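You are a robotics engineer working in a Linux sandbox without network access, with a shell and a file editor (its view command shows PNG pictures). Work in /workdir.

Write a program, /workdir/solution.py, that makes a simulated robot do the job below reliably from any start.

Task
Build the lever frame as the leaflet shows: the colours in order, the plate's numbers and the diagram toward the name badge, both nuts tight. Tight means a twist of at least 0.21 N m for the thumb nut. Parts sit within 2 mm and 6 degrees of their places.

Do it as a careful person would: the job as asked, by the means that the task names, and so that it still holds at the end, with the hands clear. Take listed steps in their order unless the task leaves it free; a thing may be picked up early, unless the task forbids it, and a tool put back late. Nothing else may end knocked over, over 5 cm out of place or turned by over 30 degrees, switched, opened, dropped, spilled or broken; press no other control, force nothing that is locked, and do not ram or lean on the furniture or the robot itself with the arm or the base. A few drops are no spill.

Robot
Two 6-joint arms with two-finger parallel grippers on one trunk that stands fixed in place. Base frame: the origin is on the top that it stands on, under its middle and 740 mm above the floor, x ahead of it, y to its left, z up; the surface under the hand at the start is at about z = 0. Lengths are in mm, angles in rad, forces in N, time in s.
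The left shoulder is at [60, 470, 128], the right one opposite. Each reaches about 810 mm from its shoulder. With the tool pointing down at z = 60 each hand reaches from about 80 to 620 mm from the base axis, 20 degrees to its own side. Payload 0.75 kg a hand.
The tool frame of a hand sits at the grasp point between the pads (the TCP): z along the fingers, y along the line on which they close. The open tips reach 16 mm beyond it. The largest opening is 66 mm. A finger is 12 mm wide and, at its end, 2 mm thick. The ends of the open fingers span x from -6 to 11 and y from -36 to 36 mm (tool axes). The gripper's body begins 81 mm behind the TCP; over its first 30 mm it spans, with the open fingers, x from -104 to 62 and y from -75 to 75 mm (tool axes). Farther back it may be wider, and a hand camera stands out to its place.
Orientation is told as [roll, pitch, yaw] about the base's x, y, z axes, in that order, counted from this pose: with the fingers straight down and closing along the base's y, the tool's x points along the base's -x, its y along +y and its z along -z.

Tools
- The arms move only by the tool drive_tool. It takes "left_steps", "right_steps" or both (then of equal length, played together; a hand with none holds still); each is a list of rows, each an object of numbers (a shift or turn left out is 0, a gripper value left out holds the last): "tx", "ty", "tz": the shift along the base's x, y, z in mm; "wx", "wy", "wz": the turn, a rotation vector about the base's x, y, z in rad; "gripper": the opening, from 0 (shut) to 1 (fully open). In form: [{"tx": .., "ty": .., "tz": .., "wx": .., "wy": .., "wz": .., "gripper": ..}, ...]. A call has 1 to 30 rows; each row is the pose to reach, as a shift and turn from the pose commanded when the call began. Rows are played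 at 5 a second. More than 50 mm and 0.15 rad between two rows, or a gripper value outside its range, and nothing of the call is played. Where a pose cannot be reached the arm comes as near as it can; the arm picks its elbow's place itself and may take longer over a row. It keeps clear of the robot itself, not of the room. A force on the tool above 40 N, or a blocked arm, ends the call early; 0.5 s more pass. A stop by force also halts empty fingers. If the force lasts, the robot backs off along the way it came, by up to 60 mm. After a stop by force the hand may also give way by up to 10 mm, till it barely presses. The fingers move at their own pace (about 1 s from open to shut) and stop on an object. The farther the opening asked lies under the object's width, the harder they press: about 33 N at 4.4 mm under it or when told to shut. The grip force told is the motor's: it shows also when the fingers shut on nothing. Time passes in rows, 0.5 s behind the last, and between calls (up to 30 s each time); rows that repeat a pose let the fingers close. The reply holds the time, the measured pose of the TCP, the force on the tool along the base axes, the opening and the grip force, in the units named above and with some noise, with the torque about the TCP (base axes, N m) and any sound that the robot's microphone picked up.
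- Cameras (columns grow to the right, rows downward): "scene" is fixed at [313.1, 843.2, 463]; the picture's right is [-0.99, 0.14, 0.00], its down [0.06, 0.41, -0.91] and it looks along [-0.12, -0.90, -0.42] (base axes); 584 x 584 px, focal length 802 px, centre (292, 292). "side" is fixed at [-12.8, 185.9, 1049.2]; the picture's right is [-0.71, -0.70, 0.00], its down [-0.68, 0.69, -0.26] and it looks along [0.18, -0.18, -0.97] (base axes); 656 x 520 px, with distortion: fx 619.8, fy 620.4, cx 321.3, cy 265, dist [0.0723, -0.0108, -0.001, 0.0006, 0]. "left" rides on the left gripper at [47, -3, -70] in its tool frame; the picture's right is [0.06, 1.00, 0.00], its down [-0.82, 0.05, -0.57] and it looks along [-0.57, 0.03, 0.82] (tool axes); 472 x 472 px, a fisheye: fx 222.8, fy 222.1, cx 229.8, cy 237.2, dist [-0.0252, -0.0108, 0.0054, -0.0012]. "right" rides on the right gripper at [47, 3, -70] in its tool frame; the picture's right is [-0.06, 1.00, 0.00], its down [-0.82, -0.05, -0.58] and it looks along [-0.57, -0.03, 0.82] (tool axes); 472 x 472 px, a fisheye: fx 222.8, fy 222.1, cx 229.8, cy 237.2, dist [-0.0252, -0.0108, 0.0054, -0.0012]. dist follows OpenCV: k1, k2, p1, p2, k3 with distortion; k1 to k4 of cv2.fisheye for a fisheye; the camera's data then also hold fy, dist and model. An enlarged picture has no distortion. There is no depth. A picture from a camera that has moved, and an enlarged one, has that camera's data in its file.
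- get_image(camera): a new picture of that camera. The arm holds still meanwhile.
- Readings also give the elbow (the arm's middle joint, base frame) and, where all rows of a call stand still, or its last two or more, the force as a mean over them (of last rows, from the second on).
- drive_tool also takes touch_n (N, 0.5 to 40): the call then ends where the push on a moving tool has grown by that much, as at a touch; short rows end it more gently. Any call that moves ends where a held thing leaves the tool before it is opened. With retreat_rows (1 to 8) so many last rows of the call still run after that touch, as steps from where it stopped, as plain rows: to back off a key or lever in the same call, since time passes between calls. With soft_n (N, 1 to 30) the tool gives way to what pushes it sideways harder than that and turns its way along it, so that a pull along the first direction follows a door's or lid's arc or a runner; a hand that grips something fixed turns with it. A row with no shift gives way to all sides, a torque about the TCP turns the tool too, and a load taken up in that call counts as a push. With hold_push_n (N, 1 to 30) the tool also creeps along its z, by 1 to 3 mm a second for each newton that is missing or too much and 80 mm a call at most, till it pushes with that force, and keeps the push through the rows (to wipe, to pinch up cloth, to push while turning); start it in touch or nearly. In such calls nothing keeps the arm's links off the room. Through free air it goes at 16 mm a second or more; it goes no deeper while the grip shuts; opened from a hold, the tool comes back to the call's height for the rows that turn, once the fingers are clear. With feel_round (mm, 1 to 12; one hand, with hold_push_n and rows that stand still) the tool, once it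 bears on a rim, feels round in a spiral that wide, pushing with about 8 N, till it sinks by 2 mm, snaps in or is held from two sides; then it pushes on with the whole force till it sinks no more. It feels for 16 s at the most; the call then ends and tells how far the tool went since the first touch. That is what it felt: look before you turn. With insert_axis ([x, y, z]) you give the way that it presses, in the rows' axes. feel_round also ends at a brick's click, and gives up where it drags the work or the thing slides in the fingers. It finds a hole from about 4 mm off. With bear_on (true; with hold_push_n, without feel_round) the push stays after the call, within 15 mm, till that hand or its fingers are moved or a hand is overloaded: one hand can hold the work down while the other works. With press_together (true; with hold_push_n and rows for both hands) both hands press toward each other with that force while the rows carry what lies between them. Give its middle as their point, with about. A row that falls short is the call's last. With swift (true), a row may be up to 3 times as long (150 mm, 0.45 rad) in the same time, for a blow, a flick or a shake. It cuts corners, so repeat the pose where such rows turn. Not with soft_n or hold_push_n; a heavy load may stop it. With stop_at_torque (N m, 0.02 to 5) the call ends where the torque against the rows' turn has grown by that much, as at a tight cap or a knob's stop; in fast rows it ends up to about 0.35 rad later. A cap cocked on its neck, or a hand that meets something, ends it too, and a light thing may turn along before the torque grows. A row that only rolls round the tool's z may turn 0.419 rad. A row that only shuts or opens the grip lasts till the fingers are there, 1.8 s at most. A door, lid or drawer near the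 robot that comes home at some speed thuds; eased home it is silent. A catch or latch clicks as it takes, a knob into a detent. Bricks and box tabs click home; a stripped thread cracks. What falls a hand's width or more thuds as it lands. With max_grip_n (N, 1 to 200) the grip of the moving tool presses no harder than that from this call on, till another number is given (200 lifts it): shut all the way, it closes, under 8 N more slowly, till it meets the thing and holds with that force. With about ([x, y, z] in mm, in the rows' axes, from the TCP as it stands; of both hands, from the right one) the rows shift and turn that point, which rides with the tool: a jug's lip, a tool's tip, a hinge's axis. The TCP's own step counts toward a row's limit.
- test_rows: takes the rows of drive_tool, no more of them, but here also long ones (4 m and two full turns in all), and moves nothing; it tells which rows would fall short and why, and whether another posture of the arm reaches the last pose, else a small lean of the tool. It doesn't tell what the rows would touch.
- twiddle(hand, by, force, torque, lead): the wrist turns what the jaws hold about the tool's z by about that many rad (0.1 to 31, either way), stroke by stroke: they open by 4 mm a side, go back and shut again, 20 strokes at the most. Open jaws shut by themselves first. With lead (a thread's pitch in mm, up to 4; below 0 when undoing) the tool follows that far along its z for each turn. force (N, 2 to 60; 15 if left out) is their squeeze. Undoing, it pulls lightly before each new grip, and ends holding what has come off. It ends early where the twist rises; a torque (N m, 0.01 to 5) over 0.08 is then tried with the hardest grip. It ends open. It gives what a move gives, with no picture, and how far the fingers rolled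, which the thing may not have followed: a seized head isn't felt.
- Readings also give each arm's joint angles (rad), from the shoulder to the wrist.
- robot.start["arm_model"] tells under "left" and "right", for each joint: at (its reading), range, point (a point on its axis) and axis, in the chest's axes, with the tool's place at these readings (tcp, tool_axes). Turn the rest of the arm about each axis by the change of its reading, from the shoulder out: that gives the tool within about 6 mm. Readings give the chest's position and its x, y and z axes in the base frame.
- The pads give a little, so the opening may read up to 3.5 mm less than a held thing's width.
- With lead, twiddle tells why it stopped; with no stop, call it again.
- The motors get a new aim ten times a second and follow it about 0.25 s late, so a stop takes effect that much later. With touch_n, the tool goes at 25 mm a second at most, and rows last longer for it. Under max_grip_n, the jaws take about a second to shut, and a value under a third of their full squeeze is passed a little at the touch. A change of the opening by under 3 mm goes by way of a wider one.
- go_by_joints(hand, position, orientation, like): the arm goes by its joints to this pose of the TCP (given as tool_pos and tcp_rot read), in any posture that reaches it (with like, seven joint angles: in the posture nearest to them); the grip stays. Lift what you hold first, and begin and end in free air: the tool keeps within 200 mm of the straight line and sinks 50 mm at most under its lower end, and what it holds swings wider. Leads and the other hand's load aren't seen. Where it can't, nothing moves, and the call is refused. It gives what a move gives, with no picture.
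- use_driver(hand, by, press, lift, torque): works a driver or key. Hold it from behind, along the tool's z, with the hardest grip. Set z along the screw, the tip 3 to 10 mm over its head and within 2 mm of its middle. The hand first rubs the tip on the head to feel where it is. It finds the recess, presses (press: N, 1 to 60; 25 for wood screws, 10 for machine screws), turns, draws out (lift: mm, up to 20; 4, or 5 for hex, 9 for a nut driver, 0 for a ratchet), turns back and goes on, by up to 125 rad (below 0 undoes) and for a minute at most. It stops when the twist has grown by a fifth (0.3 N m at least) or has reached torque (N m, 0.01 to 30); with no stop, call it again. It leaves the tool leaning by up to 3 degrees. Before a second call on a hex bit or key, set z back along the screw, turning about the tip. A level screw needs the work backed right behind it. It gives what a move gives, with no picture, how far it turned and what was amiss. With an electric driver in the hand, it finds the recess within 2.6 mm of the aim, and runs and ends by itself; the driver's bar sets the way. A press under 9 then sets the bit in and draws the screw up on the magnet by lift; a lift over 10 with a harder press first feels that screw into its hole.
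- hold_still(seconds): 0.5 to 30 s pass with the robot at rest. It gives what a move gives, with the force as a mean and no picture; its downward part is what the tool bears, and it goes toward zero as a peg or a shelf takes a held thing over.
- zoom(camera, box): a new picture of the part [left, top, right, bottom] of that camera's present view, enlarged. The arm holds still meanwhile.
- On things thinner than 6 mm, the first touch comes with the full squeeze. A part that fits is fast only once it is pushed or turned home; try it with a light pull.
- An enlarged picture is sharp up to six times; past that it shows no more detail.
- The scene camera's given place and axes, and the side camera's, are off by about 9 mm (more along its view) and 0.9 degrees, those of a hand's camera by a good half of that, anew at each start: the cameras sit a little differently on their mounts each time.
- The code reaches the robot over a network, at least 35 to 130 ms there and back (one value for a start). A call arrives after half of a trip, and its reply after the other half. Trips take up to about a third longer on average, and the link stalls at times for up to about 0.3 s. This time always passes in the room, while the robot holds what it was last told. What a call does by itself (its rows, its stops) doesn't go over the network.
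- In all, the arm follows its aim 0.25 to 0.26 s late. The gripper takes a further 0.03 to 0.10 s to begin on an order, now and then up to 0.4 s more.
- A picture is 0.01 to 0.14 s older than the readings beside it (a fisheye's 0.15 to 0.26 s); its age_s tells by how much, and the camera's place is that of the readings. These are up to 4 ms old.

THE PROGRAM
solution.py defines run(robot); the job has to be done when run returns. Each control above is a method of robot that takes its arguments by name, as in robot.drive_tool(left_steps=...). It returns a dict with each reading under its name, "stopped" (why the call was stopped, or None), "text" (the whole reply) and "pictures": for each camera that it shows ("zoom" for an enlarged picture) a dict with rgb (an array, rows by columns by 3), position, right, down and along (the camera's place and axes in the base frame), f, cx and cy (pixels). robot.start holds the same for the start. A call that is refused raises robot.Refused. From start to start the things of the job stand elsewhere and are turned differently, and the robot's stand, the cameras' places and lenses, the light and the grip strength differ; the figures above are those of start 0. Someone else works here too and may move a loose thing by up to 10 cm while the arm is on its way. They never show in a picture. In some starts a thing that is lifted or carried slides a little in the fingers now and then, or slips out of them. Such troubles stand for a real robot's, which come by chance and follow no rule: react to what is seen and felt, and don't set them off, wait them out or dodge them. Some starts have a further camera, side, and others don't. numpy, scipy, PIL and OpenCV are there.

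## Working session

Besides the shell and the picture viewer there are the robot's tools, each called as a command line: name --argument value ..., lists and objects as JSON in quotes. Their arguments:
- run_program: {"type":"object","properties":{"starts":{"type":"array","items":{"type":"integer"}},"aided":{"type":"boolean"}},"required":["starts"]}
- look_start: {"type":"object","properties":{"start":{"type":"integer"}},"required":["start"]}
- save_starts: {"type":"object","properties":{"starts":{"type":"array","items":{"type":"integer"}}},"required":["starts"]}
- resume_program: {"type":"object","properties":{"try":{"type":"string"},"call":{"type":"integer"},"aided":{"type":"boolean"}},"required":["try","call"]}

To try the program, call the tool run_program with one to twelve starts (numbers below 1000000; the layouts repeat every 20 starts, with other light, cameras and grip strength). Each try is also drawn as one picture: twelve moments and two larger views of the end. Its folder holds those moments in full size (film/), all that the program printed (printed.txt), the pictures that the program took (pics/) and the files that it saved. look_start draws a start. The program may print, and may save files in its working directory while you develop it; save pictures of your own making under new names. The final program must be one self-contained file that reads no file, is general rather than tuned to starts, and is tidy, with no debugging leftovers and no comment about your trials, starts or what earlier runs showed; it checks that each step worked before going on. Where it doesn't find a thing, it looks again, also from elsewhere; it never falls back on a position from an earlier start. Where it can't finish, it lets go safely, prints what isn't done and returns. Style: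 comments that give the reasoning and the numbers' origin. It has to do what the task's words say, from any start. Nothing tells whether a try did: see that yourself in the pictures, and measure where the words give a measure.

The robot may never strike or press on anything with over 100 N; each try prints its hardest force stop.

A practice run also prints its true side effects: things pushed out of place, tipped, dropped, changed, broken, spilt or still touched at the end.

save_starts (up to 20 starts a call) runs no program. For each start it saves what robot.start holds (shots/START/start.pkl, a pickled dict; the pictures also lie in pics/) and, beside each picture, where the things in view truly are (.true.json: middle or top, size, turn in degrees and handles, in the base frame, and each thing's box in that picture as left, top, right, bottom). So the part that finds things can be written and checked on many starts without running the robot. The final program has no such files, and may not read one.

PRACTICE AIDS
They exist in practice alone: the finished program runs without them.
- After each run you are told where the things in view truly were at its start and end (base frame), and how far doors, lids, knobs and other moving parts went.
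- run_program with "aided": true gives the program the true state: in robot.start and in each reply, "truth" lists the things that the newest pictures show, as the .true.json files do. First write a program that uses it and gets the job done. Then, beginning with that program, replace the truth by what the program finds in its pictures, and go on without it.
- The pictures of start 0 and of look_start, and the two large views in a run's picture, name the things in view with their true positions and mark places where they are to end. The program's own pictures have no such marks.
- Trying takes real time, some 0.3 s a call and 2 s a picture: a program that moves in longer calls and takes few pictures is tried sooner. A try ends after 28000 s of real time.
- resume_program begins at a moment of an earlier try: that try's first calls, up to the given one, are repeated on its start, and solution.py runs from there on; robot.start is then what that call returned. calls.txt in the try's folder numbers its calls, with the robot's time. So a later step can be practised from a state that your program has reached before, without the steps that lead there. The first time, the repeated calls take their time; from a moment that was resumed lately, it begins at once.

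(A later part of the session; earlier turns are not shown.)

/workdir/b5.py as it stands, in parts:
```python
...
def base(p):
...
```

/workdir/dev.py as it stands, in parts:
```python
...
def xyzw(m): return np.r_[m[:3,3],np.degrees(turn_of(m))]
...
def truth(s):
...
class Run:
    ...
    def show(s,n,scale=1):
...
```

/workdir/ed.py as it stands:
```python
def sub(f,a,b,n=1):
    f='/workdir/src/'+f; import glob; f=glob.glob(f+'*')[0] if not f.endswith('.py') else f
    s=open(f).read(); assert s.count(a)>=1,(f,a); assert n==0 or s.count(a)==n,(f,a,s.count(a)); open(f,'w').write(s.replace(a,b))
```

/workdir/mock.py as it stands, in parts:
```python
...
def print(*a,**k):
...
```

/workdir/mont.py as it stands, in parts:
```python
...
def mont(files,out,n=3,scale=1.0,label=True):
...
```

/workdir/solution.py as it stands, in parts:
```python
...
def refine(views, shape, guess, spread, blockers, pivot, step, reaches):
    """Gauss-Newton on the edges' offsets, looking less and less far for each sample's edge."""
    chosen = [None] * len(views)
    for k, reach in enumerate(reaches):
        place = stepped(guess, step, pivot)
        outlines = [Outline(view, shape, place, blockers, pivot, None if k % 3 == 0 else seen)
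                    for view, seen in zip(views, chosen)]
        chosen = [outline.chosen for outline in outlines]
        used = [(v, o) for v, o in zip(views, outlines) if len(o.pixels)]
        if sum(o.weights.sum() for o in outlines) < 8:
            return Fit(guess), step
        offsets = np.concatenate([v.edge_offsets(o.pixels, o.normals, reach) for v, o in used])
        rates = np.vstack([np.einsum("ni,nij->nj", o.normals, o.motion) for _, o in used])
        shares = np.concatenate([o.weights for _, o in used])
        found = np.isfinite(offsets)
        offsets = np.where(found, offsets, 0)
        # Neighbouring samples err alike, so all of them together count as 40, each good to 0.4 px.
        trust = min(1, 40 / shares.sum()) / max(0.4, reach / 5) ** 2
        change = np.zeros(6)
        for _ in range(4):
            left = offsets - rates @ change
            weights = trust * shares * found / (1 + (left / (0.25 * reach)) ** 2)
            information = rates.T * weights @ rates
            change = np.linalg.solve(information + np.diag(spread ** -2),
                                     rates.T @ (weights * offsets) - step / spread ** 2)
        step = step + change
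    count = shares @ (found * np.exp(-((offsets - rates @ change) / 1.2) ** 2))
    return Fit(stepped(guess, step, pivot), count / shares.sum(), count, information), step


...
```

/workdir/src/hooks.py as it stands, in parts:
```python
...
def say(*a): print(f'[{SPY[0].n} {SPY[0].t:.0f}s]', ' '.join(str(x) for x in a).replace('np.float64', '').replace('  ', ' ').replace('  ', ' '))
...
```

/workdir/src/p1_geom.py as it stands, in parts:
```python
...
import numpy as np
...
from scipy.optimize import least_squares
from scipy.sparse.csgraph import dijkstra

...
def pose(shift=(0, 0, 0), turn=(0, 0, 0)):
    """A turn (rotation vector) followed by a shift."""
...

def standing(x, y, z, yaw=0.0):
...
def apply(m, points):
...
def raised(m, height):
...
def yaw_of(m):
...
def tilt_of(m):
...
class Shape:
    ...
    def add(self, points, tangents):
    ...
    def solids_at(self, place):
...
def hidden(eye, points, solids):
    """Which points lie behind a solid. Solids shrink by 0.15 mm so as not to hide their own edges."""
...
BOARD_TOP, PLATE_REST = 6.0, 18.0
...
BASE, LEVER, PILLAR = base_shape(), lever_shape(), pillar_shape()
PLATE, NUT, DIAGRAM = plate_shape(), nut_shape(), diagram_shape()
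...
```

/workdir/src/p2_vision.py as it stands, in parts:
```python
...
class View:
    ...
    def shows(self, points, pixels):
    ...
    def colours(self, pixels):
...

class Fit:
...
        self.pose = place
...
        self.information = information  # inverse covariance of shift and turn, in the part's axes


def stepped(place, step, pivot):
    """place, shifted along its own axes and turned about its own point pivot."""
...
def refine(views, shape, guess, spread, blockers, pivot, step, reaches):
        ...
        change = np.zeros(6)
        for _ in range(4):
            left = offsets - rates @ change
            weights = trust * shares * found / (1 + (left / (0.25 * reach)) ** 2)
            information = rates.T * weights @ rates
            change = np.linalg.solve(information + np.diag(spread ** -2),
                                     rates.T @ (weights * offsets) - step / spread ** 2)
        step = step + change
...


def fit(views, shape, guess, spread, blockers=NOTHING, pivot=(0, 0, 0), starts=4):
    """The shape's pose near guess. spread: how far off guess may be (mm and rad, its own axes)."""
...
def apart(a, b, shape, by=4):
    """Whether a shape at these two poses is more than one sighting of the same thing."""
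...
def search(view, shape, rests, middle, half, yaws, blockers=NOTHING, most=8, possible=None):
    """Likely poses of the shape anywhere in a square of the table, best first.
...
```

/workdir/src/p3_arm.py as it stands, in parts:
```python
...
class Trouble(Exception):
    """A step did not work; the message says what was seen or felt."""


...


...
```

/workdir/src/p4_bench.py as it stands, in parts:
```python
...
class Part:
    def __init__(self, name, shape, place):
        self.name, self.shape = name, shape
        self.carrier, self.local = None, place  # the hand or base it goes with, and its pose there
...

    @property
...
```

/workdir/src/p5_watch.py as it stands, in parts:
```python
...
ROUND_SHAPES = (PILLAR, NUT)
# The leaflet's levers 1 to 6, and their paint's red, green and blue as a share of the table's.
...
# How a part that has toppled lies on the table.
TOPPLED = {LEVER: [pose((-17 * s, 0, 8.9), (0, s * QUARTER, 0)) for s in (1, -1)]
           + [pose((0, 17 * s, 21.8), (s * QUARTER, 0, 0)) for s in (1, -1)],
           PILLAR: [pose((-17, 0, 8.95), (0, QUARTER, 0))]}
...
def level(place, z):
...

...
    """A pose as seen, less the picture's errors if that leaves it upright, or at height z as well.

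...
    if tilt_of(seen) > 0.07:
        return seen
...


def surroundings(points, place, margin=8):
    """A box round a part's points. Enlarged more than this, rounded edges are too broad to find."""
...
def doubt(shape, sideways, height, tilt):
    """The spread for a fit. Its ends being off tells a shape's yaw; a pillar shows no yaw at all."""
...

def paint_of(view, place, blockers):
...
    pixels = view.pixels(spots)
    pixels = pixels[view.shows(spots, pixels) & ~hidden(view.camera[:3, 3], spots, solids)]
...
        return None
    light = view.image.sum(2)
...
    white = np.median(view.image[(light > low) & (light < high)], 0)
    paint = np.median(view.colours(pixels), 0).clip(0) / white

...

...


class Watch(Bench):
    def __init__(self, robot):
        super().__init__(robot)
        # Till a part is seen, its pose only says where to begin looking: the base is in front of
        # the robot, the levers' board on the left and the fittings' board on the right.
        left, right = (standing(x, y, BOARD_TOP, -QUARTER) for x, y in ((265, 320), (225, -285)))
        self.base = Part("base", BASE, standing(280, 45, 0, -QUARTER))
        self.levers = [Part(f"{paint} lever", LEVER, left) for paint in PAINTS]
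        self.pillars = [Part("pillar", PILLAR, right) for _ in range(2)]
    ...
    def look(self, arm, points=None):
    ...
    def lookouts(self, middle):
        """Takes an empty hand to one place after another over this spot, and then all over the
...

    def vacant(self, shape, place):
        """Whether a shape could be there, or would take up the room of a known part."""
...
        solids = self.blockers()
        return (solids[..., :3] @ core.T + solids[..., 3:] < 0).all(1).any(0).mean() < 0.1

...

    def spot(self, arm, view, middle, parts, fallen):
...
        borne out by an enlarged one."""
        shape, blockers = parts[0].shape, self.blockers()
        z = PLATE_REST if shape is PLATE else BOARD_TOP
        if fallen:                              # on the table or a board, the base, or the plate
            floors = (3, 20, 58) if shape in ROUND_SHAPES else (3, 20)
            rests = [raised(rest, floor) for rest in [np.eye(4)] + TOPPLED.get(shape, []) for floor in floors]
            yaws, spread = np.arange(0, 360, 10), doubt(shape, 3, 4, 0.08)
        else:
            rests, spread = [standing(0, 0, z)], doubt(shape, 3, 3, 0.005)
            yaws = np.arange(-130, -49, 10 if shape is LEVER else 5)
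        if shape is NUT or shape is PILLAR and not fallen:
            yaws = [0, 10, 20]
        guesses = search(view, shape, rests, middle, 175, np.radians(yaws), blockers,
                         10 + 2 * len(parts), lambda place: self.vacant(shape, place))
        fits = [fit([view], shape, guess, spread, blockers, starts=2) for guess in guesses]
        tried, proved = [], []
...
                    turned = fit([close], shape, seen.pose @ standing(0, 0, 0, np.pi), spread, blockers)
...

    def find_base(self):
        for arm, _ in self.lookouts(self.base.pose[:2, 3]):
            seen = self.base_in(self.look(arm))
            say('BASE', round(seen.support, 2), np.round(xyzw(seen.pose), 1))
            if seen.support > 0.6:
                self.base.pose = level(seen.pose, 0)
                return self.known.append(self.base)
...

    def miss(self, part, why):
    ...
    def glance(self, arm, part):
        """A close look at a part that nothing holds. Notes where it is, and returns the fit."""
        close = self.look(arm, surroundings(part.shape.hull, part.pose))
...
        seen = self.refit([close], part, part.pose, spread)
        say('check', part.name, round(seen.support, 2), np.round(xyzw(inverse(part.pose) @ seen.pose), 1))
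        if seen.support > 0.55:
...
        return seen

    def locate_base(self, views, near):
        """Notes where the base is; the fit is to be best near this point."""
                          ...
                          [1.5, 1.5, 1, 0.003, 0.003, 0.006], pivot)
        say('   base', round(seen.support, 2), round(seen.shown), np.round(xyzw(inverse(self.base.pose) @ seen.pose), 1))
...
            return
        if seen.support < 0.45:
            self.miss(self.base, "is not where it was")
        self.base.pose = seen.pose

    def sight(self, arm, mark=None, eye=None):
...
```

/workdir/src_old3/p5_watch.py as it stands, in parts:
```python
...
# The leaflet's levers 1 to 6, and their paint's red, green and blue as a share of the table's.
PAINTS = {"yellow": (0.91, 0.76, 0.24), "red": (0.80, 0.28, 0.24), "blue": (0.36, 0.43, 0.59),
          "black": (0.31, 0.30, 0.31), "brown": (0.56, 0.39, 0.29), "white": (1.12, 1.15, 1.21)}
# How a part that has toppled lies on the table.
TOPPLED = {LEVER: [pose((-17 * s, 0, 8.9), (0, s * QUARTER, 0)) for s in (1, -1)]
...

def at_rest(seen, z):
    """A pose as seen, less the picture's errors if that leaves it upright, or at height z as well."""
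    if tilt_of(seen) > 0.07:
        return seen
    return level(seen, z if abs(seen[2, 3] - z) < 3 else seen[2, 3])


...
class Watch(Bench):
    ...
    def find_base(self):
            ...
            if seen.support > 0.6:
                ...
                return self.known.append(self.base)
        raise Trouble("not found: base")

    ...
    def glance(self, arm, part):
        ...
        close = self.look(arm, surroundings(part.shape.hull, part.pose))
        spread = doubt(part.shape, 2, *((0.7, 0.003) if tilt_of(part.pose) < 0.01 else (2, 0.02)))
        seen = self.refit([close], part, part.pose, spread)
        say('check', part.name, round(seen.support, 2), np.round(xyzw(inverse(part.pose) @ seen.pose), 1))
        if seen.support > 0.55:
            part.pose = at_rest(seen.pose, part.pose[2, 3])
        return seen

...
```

```bash
cd /workdir && python3 - <<'E'
from ed import sub
# ---- vision: Fit.weakest, Fit.shown
sub('p2','''class Fit:
    def __init__(self, place, support=0.0, count=0.0, information=None):
        self.pose = place
        self.support = support          # share of the visible outline that lies on edges
        self.count = count              # samples that do
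        self.information = information  # inverse covariance of shift and turn, in the part's axes
        self.evidence = 2 * count - count / support if support else -np.inf     # these, less the others
''','''class Fit:
    def __init__(self, place, shown=0.0, count=0.0, weakest=0.0, information=None):
        self.pose = place
        self.shown = shown              # how many samples of the outline are in sight
        self.count = count              # how many of them lie on edges of the picture
        self.support = count / max(shown, 1)
        self.weakest = weakest          # that share, among the edges that run the worst way
        self.information = information  # inverse covariance of shift and turn, in the part's axes
''')
sub('p2','''    count = shares @ (found * np.exp(-((offsets - rates @ change) / 1.2) ** 2))
    return Fit(stepped(guess, step, pivot), count / shares.sum(), count, information), step
''','''    hits = shares * found * np.exp(-((offsets - rates @ change) / 1.2) ** 2)
    normals = np.vstack([o.normals for _, o in used])
    weakest = eigvalsh(normals.T * hits @ normals, normals.T * shares @ normals + 1e-6 * np.eye(2))[0]
    return Fit(stepped(guess, step, pivot), shares.sum(), hits.sum(), weakest, information), step
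''')
sub('p1','from scipy.optimize import least_squares\n','from scipy.linalg import eigvalsh\nfrom scipy.optimize import least_squares\n')
sub('p3','''    """A step did not work; the message says what was seen or felt."""
''','''    """A step did not work; the message says what was seen or felt."""


class Lost(Trouble):
    """A thing was not found, though the hands looked all over the table."""
''')
sub('p4','''        self.carrier, self.local = None, place  # the hand or base it goes with, and its pose there
''','''        self.carrier, self.local = None, place  # the hand or base it goes with, and its pose there
        self.fell = False                       # if so, it is looked for lying any way
''')
# ---- watch
sub('p5','''PAINTS = {"yellow": (0.91, 0.76, 0.24), "red": (0.80, 0.28, 0.24), "blue": (0.36, 0.43, 0.59),
          "black": (0.31, 0.30, 0.31), "brown": (0.56, 0.39, 0.29), "white": (1.12, 1.15, 1.21)}
''','''PAINTS = {"yellow": (0.98, 0.79, 0.20), "red": (0.80, 0.25, 0.22), "blue": (0.33, 0.42, 0.70),
          "black": (0.29, 0.29, 0.30), "brown": (0.52, 0.36, 0.25), "white": (1.00, 1.00, 1.00)}
''')
sub('p5','''def at_rest(seen, z):
    """A pose as seen, less the picture's errors if that leaves it upright, or at height z as well."""
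    if tilt_of(seen) > 0.07:
        return seen
    return level(seen, z if abs(seen[2, 3] - z) < 3 else seen[2, 3])
''','''def at_rest(view, shape, seen, z, within):
    """A pose as seen, less the picture's errors if that leaves it upright, or at height z as well.

    One picture tells the distance worst, so the shape gets to that height along the line of sight."""
    if tilt_of(seen) > 0.07:
        return seen
    middle = apply(seen, shape.hull.mean(0))
    sight, rise = middle - view.camera[:3, 3], z - seen[2, 3]
    if abs(rise) < within:
        middle = middle + sight * rise / min(sight[2], -0.5 * np.linalg.norm(sight))
    return standing(*middle, yaw_of(seen)) @ pose(-shape.hull.mean(0))
''')
s=open('src/p5_watch.py').read()
a=s.index('def paint_of('); b=s.index('class Watch(')
s=s[:a]+'''def paint_of(view, place, blockers):
    """The name of a lever's colour, if its block and stem show one of the leaflet's."""
    spots = [(x, y, z) for x in (-5, 0, 5) for y in np.linspace(-17, 17, 6) for z in (17, 29)]
    spots = apply(place, spots + [(0, -2, z) for z in range(40, 86, 5)])
    # The spots lie inside the lever, so that they stay on it if its pose is a little off. Of its
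    # own solids only the handle, which is of bare steel, counts as being in the way.
    solids = np.concatenate([LEVER.solids_at(place)[2:], blockers, view.blockers])
    pixels = view.pixels(spots)
    pixels = pixels[view.shows(spots, pixels) & ~hidden(view.camera[:3, 3], spots, solids)]
    if len(pixels) < 12:
        return None
    light = view.image.sum(2)
    low, high = np.percentile(light, (70, 92))          # the view's lighter part is mostly table
    white = np.median(view.image[(light > low) & (light < high)], 0)
    paint = np.median(view.colours(pixels), 0).clip(0) / white

    def distance(name):
        off = np.log((paint + 0.06) / np.add(PAINTS[name], 0.06))
        return np.linalg.norm(off - 0.7 * off.mean())   # shade changes brightness more than hue

    name = min(PAINTS, key=distance)
    return name if distance(name) < 0.23 else None      # the two nearest paints are 0.35 apart


'''+s[b:]
a=s.index('    def vacant('); b=s.index('    def find_base(')
s=s[:a]+'''    def vacant(self, shape, place):
        """Whether a shape could be there, or would take up the room of a known part."""
        core = apply(place, 0.8 * shape.hull + 0.2 * shape.hull.mean(0))
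        solids = self.blockers()
        return (solids[..., :3] @ core.T + solids[..., 3:] < 0).all(1).any(0).mean() < 0.1

    def which(self, view, parts, place):
        """The one of these parts, all of one shape, that this pose in the view can be."""
        parts = [part for part in parts if part not in self.known]
        if parts and parts[0].shape is LEVER:
            paint = paint_of(view, place, self.blockers())
            parts = [part for part in parts if part.name == f"{paint} lever"]
        return parts[0] if parts and self.vacant(parts[0].shape, place) else None

    def spot(self, arm, view, middle, parts, fallen):
        """Notes those of these parts, all of one shape, that are guessed in the whole view and
        borne out by an enlarged one."""
        shape, blockers = parts[0].shape, self.blockers()
        z = PLATE_REST if shape is PLATE else BOARD_TOP
        if fallen:                              # on the table or a board, the base, or the plate
            floors = (3, 20, 58) if shape in ROUND_SHAPES else (3, 20)
            rests = [raised(rest, floor) for rest in [np.eye(4)] + TOPPLED.get(shape, []) for floor in floors]
            yaws, spread = np.arange(0, 360, 10), doubt(shape, 3, 4, 0.08)
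        else:
            rests, spread = [standing(0, 0, z)], doubt(shape, 3, 3, 0.005)
            yaws = np.arange(-130, -49, 10 if shape is LEVER else 5)
        if shape is NUT or shape is PILLAR and not fallen:
            yaws = [0, 10, 20]
        guesses = search(view, shape, rests, middle, 175, np.radians(yaws), blockers,
                         10 + 2 * len(parts), lambda place: self.vacant(shape, place))
        fits = [fit([view], shape, guess, spread, blockers, starts=2) for guess in guesses]
        tried, proved = [], []
        for guess in sorted(fits, key=lambda guess: guess.shown - 2 * guess.count):     # hits less misses
            if (guess.support > 0.45 and len(tried) < len(parts) + (4 if fallen else 2)
                    and all(apart(guess.pose, other, shape) for other in tried)
                    and self.which(view, parts, guess.pose)):
                tried.append(guess.pose)
                close = self.look(arm, surroundings(shape.hull, guess.pose))
                seen = fit([close], shape, guess.pose, spread * [0.6, 0.6, 1, 1, 1, 1], blockers)
                if fallen and shape not in ROUND_SHAPES:    # front and back differ in a few edges
                    turned = fit([close], shape, seen.pose @ standing(0, 0, 0, np.pi), spread, blockers)
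                    say('     turned', round(seen.support, 2), round(turned.support, 2))
                    seen = max(seen, turned, key=lambda one: one.support)
                say('   spot', parts[0].name.split()[-1], int(fallen), round(guess.support, 2), round(guess.count), '->', round(seen.support, 2), round(seen.weakest, 2), round(seen.count), np.round(xyzw(seen.pose)))
                # Along the rim of a board or of a sheet, a shape's edges fit one way only.
                if seen.weakest > 0.45 and seen.count > 30:
                    proved.append(seen)
        for seen in sorted(proved, key=lambda seen: -seen.support):
            place = at_rest(view, shape, seen.pose, z, 3 if fallen else 12)
            part = self.which(view, parts, place)
            if part:
                say('FOUND', part.name, np.round(xyzw(place), 1))
                part.carrier, part.pose, part.fell = None, place, False
                self.known.append(part)

    def find(self, parts):
        """Looks for parts that lie near each other, till all are found."""
        missing = [part for part in parts if part not in self.known]
        if not missing:
            return
        for k, (arm, middle) in enumerate(self.lookouts(missing[0].pose[:2, 3])):
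            view = self.look(arm)
            # The big shapes go first, since they hide others. A part that is not known to have
            # fallen gets two looks as an upright one, before any way of lying counts.
            for fallen in (False, True):
                for shape in (DIAGRAM, PLATE, LEVER, PILLAR, NUT):
                    alike = [part for part in missing if part.shape is shape and part not in self.known
                             and (part.fell == fallen or fallen and k >= 2)]
                    if alike:
                        self.spot(arm, view, middle, alike, fallen)
            missing = [part for part in missing if part not in self.known]
            if not missing:
                return
        raise Lost("not found: " + ", ".join(part.name for part in missing))

'''+s[b:]
open('src/p5_watch.py','w').write(s)
sub('p5','raise Trouble("not found: base")','raise Lost("not found: base")')
sub('p5','''        spread = doubt(part.shape, 2, *((0.7, 0.003) if tilt_of(part.pose) < 0.01 else (2, 0.02)))
''','''        spread = doubt(part.shape, 2, 2.5, 0.003 if tilt_of(part.pose) < 0.01 else 0.02)
''')
sub('p5','''            part.pose = at_rest(seen.pose, part.pose[2, 3])
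''','''            # From above, the height of a tall thing is seen badly, and hardly matters.
            within = max(2.5, part.shape.hull[:, 2].max() / 12)
            part.pose = at_rest(close, part.shape, seen.pose, part.pose[2, 3], within)
''')
sub('p5','''        if seen.support < 0.45:
            self.miss(self.base, "is not where it was")
        self.base.pose = seen.pose
''','''        if seen.shown < 40:                     # the plate can hide nearly all of it
            return
        if seen.support < 0.45:
            self.miss(self.base, "is not where it was")
        self.base.pose = seen.pose
''')
sub('p5',"say('   base', round(seen.support, 2),","say('   base', round(seen.support, 2), round(seen.shown),")
E
grep -n "base 0\.[0-4]" runs/028_start{22,30}/printed.txt | head -12; python3 - <<'E'
P={"yellow":(0.98,0.79,0.2),"red":(0.8,0.25,0.22),"blue":(0.33,0.42,0.7),"black":(0.29,0.29,0.3),"brown":(0.52,0.36,0.25),"white":(1.0,1.0,1.0)}
import numpy as np,itertools
for a,b in itertools.combinations(P,2):
    d=np.log(np.add(P[a],.06)/np.add(P[b],.06)); x=np.linalg.norm(d-.7*d.mean())
    if x<.7: print(a,b,round(x,2))
E
```

```text
runs/028_start22/printed.txt:162:[295 458s]  base 0.0 [ 0. 0. 0.2 -0. 0. -0. ]
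runs/028_start22/printed.txt:170:[310 486s]  base 0.0 [ 0. -0. 0.5 0. 0. 0. ]
runs/028_start22/printed.txt:178:[324 512s]  base 0.0 [ 0. -0. 0.5 0.1 0. 0. ]
runs/028_start22/printed.txt:186:[338 536s]  base 0.0 [ 0. -0. 0.5 0. 0. 0. ]
runs/028_start22/printed.txt:194:[352 563s]  base 0.0 [ 0. -0. 0.5 0.1 0. 0. ]
runs/028_start22/printed.txt:202:[366 588s]  base 0.0 [ 0. -0. 0.2 0. 0. 0. ]
runs/028_start30/printed.txt:222:[331 542s]  base 0.0 [-0. -0. 0.6 0. -0. -0. ]
runs/028_start30/printed.txt:230:[346 568s]  base 0.0 [-0. -0. 0.4 0. -0. -0. ]
runs/028_start30/printed.txt:238:[360 592s]  base 0.0 [ 0. -0. 0.7 0.1 0. 0. ]
runs/028_start30/printed.txt:246:[374 616s]  base 0.0 [ 0. 0. 0.1 -0.1 0.1 -0. ]
runs/028_start30/printed.txt:254:[388 640s]  base 0.0 [-0. -0. -0. -0. 0. -0.]
runs/028_start30/printed.txt:262:[402 664s]  base 0.0 [ 0. 0. 0.4 -0. 0. -0. ]
red brown 0.51
blue black 0.5
blue white 0.61
black brown 0.47
black white 0.57
brown white 0.65
```

```bash
cd /workdir && grep -n -A16 "STEP set_plate" runs/028_start22/printed.txt | cut -c1-150 | head -60; echo; grep -n -A26 "STEP set_plate" runs/028_start26/printed.txt | cut -c1-150
```

```text
156:[281 441s] STEP set_plate plate
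157-[283 444s] check plate 0.93 [-0.7 -0. -0.2 -0. -0.2 0.1]
158-[287 450s] gap 49.5 [ 0.7 -0.4 -0.4 -0. 0.3 -0.2]
159-[291 456s] sight plate 0.89 [-0.4 -0.4 -0. -0.1 -0.3 0.5] 49.5
160-[292 456s]  base 0.95 [ 0.5 0.9 0.3 0.2 0. -0.3]
161-[294 458s] sight plate 0.9 [-0. -0. -0. -0.1 -0. 0. ] 49.5
162-[295 458s]  base 0.0 [ 0. 0. 0.2 -0. 0. -0. ]
163-Setback: the base is not where it was
164-checkpoint trouble295 call 296 t 459.6
165-[296 460s] TROUBLE the base is not where it was ('thought', array([258., 43., 148., 0., 0., -76.]), 'true', [([254.0, 41.0, 150.0], -76.0, 0)], 'b
166-[303 473s] BASE 0.76 [271.2 44.3 1.1 -0.3 0.1 -75.5]
167-[306 484s] sight plate 0.91 [ 0. -0. -0.5 -0.1 -0.5 0. ] 49.5
168-[307 484s]  base 0.95 [-0.6 0.9 -0.5 -0. -0. -0.2]
169-[309 486s] sight plate 0.89 [ 0. 0. -0. -0.1 -0. -0. ] 49.5
170-[310 486s]  base 0.0 [ 0. -0. 0.5 0. 0. 0. ]
171-Setback: the base is not where it was
172-checkpoint trouble310 call 311 t 487.5

154:[265 412s] STEP set_plate plate
155-[267 415s] check plate 0.83 [ 0.6 -0.3 1.2 -0. 0.1 -0.2]
156-[272 422s] gap 49.2 [-0.3 0.7 -0.7 0. 0. -0.3]
157-[278 430s] sight plate 0.85 [-1.5 0.5 -1.6 0. -2.2 -0.1] 49.2
158-[279 430s]  base 0.88 [-0.1 -0. 0.1 -0.2 -0.1 0.1]
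159-[281 432s] sight plate 0.85 [ 0. 0.1 0. 0. 0. -0. ] 49.2
160-[282 432s]  base 0.94 [ 0.1 -3.7 -1. -0. 0.1 -0.3]
161-[287 438s] over [ -0.4 -0.1 142.6 0.2 0.1 0.1]
162-[289 441s] sight plate 0.81 [-0.1 -0.1 -0.1 0. -0.2 0. ] 49.2
163-[289 441s] ON [ 2.3 0.1 130.8 0. -0.4 -0.2] -7.2
164-[292 446s] sight plate 0.79 [ 0. 0. 0.1 -0. 0.1 -0. ] 49.2
165-[293 446s]  base 0.92 [ 0.1 3.7 1.3 0. -0.1 0.2]
166-[298 452s] over [-0. 0.1 74.4 0.2 -0.2 0. ]
167-[300 454s] sight plate 0.67 [-0. -0.3 -0.3 0.1 -0.3 0.1] 49.2
168-[300 454s] ON [-0.3 0.1 67.3 0.4 0. 0.2] -4.4
169-[302 457s] sight plate 0.7 [ 0. 0. -0.2 0.1 -0.1 -0. ] 49.2
170-[302 457s] LEDGE 0 [ 0.6 0. 52.8 0.5 -0.1 0.2] 53.3
171-[306 462s]  base 0.85 [-0.2 -0.4 0.4 0. 0. 0.2]
172-[306 462s] CONFIRM plate 0.74 [ 0.4 0.4 -0.4 -0.1 0. 0. ] -0.4
173-checkpoint plate call 307 t 463.6
174-Fitted: the plate
175-[307 464s] STEP set_nut nut
176-[310 468s] check nut 0.83 [-0.1 0.1 0.7 -0. 0. -0.3]
177-[313 473s] gap 27.0 [ 0.3 0.6 -0.1 0.2 0.5 0.1]
178-[317 479s] sight nut 0.77 [ 0.3 -0.2 0.4 -0.6 -1. -8.4] 27.0
179-[324 495s] check nut 0.83 [-0.1 0.7 -1.2 0. -0. 0.3]
180-[327 499s] gap 27.3 [ 1. -0.3 0.7 0.1 -0.3 0.4]
```

```bash
cd /workdir && cat > t36.py <<'E'
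from dev import *
rows=[]
for s in (20,22,23,25,26,28,29,30):
    r=Run(f'028_start{s}')
    for f in r.fits:
        if f['shape']=='BASE' and len(f['views'])==2 and f['support']>0 and f['spread'][0]<2:
            pv=f['pivot']; d=apply(f['pose'],pv)-apply(f['guess'],pv)
            rows.append((f['count']/f['support'],f['support'],np.linalg.norm(d[:2]),s,f['n']))
rows=np.array(rows); print(len(rows))
for lo,hi in((0,40),(40,80),(80,120),(120,200),(200,300),(300,900)):
    v=rows[(rows[:,0]>=lo)&(rows[:,0]<hi)]
    if len(v): print(lo,hi,len(v),'support',np.percentile(v[:,1],[0,10,50]),'jump',np.percentile(v[:,2],[50,90,100]))
print(rows[rows[:,2]>1.8].round(1))
E
python3 t36.py
```

```text
378
0 40 4 support [0.85 0.88 0.96] jump [2.1  3.64 3.68]
40 80 46 support [0.75 0.79 0.86] jump [0.35 0.63 0.93]
80 120 91 support [0.73 0.77 0.83] jump [0.4  1.09 3.82]
120 200 57 support [0.68 0.74 0.8 ] jump [0.76 1.59 4.21]
200 300 44 support [0.65 0.71 0.76] jump [0.35 0.8  1.2 ]
300 900 136 support [0.69 0.76 0.8 ] jump [0.35 0.8  1.94]
[[ 170.     0.8    1.9   20.   261. ]
 [ 117.6    0.8    2.2   20.   819. ]
 [ 307.2    0.7    1.9   20.   966. ]
 [ 127.4    1.     4.2   25.   336. ]
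 [  27.9    0.9    3.7   26.   282. ]
 [ 122.8    0.9    3.7   26.   293. ]
 [  40.     0.8    3.5   29.   384. ]
 [ 118.2    0.9    3.8   29.   392. ]
 [ 121.5    0.7    1.9   29.   644. ]
 [ 105.5    0.8    2.    29.  1013. ]
 [ 320.4    0.8    1.9   29.  1060. ]]
```

```bash
cd /workdir && grep -n -A16 "STEP set_plate" runs/028_start25/printed.txt | cut -c1-150 | head -40; python3 - <<'E'
from dev import *
r=Run('028_start25')
ns=[n for n in range(320,338) if n in r.file]; print(ns)
ims=[cv2.resize(r.show(n),(400,400)) for n in ns[-8:]]
mont(ims,'v/a.png',4)
E
```

```text
195:[305 503s] STEP set_plate plate
196-[307 506s] check plate 0.9 [ 0.3 -1.5 0.5 0. -0.1 -0.1]
197-[311 512s] gap 49.4 [ 0.1 -1.4 -0.8 -0.1 0.1 -0.4]
198-[317 519s] sight plate 0.88 [ 0.9 -0.3 1. 0.1 -0. 0.1] 49.4
199-[318 519s]  base 0.97 [-0.3 -0.6 0.2 -0.1 -0.2 0.2]
200-[320 521s] sight plate 0.89 [ 0. -0. -0. 0. -0.1 0. ] 49.4
201-[321 521s]  wide 0.86 0.95
202-[321 521s]  base 0.95 [-0.1 -3.8 -1.3 1.2 0.1 0.2]
203-[330 531s] over [ -0.2 -0.9 141.9 0. 0.2 0.1]
204-[332 534s] sight plate 0.86 [-0. 0. -0.1 0.1 -0.1 -0. ] 49.4
205-[332 534s] ON [ 0.5 -0.2 131.9 -0.1 -0.1 -0.3] -6.9
206-[335 538s] sight plate 0.78 [-0. -0. -0.6 -0.1 -0.6 0. ] 49.2
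207-[336 538s]  base 0.95 [ 0.7 4.2 1.3 -1.2 -0.1 -0.3]
208-[345 548s] over [ 1.1 1. 72.8 0.1 -0.1 0.1]
209-[347 551s] sight plate 0.77 [-0.1 0. 0.5 -0. 0.4 -0. ] 49.1
210-[347 551s] ON [-0.5 -0.7 64.6 -0. 0.3 -0.2] -6.5
211-[349 553s] sight plate 0.83 [ 0.1 -0.1 -1.5 -0.1 -1.4 0.1] 49.1
[320, 321, 332, 335, 336]
```

View /workdir/v/a.png

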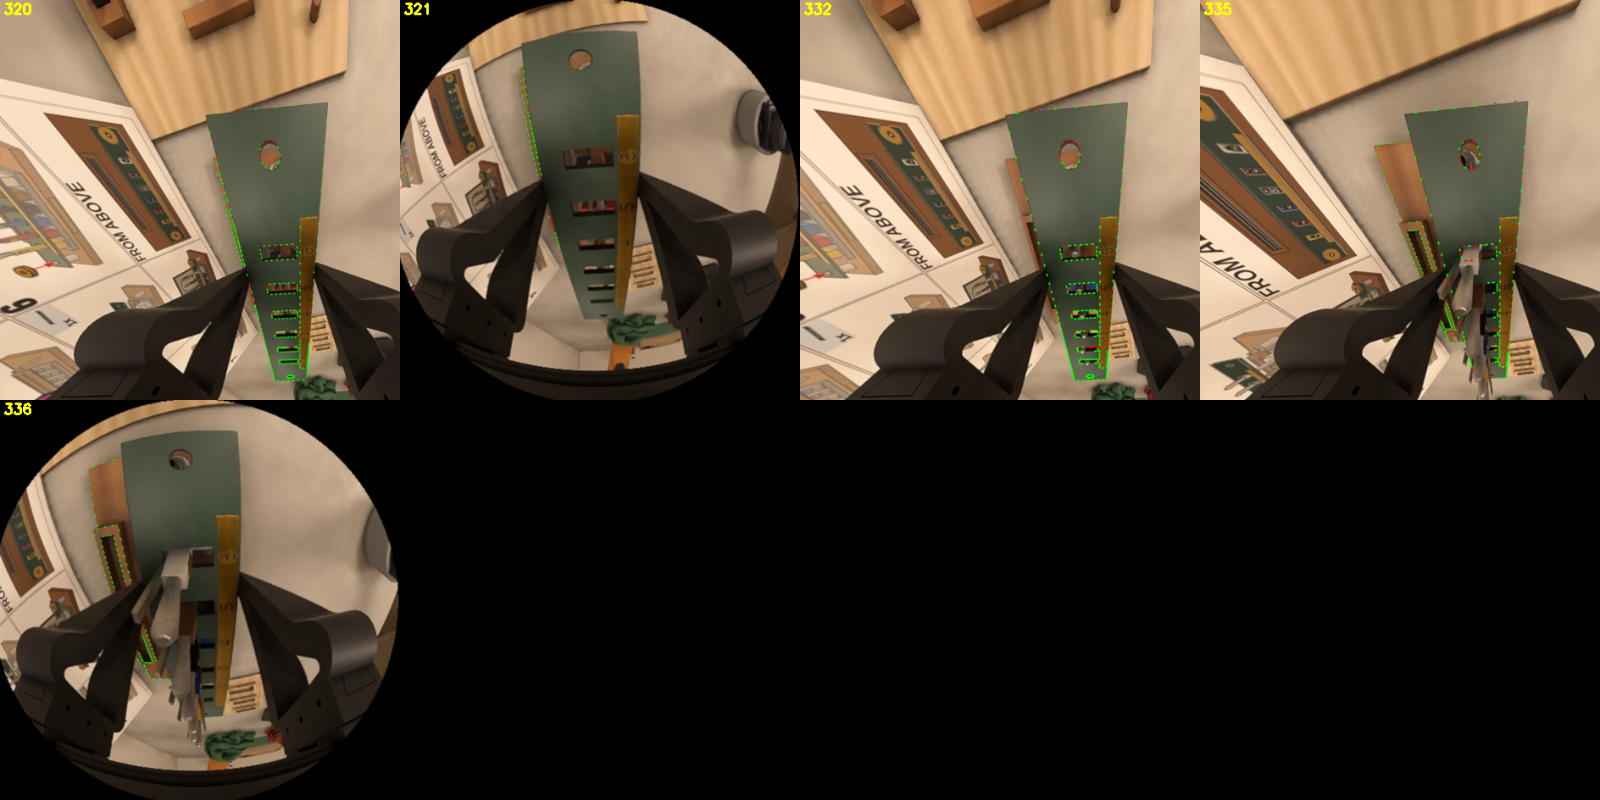

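```bash
cd /workdir && grep -l "left the tool" runs/*/printed.txt; for f in $(grep -l "left the tool" runs/*/printed.txt); do echo "== $f"; grep -B3 -A3 "left the tool" $f | cut -c1-330 | head -12; done; ls runs/028_start31 | head -30
```

```text
runs/024_start18/printed.txt
runs/028_start31/printed.txt
== runs/024_start18/printed.txt
[276 398s] STEP 9 set_nut
[278 403s] check nut 0.83 [-0.3 1.6 -0.1 0. 0. 13.1]
[287 413s] gap 28.1 [-0.2 0. -1.1 0.1 0.2 -0. ]
[290 417s] TROUBLE the right arm: stopped in row 1 (right hand): the held thing left the tool; the commanded pose is now the measured one
[290 417s] LOST nut
[294 418s] TRUTH [('lever frame base', [290.0, 57.0, 36.0], -98.0, 0), ('thumb nut', [206.0, -323.0, 13.0], 77.0, 0), ('thumb nut', [204.0, -391.0, 13.0], 89.0, 0)] thought [ 204. -326. 39. 0. 0. 14.]
checkpoint trouble294 call 295 t 420.0
== runs/028_start31/printed.txt
[98 149s] STEP set_lever blue lever
[100 153s] check blue lever 0.88 [ 0.3 -1.6 0.7 -0. -0. -0.1]
[102 157s] gap 5.0 [-0.7 0.2 1.4 -0.1 -0.1 0.3]
Setback: the left arm: stopped in row 10 (left hand): the held thing left the tool; the commanded pose is now the measured one
checkpoint trouble105 call 106 t 165.4
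[106 165s] TROUBLE the left arm: stopped in row 10 (left hand): the held thing left the tool; the commanded pose is now the measured one ('thought', array([201., 112., 70., -1., -3., -89.]), 'true', [([323.0, 275.0, 86.0], -90.0, 0), ([131.0, 247.0, 9.0], -176.0, 90)], 'base', [([300.0, 46.0, 36.0], -89.0, 0)])
[114 174s]   turned 0.72
[114 174s]  spot lever 0 0.81 52 -> 0.67 43 [278. 61. 3. -0. 0. -89.]
[115 174s]   turned 0.83
calls.txt
ck_trouble105.pkl
ck_trouble135.pkl
ck_trouble139.pkl
ck_trouble142.pkl
ck_trouble145.pkl
ck_trouble148.pkl
film
film.png
log.pkl
pics
printed.txt
solution.py
```

```bash
cd /workdir && python3 - <<'E'
from dev import *
import collections
im=np.full((1000,1300,3),255,np.uint8)
def px(p): return (int(650-p[1]),int(800-p[0]))
names=collections.Counter()
for s in range(20):
    for k,t in truth(s).items():
        n=t['name']; names[n]+=1
        if 'size' not in t: continue
        sz=t['size']; m=standing(*t['centre'][:2],0,np.radians(t.get('yaw',0)))
        c=[px(p) for p in apply(m,[(-sz[0]/2,-sz[1]/2,0),(-sz[0]/2,sz[1]/2,0),(sz[0]/2,sz[1]/2,0),(sz[0]/2,-sz[1]/2,0)])]
        job=any(w in n for w in('signal','pillar','nut','plate','diagram'))
        col=(200,120,0) if job else (0,160,0) if ('board' in n or 'base' in n) else (160,160,160) if 'leaflet' in n else (0,0,255)
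        cv2.polylines(im,[np.array(c)],True,col,1)
        if col==(0,0,255): cv2.putText(im,n[:14],px(t['centre']),0,0.4,(0,0,0),1)
for x in range(0,801,100): cv2.putText(im,str(x),(5,800-x),0,0.5,(0,0,0),1)
for y in range(-600,601,100): cv2.putText(im,str(y),(650-y-15,830),0,0.5,(0,0,0),1)
cv2.circle(im,px((0,0)),50,(0,0,0),1)
cv2.imwrite('v/a.png',im[100:900]); print(dict(names))
E
```

```text
{'lever frame base': 20, 'yellow signal lever': 20, 'red signal lever': 20, 'blue signal lever': 20, 'black signal lever': 20, 'brown signal lever': 20, 'white signal lever': 20, 'slotted plate': 20, 'spacer pillar': 20, 'track diagram': 20, 'thumb nut': 20, 'lever frame leaflet': 20, 'fittings board': 20, 'lever board': 20}
```

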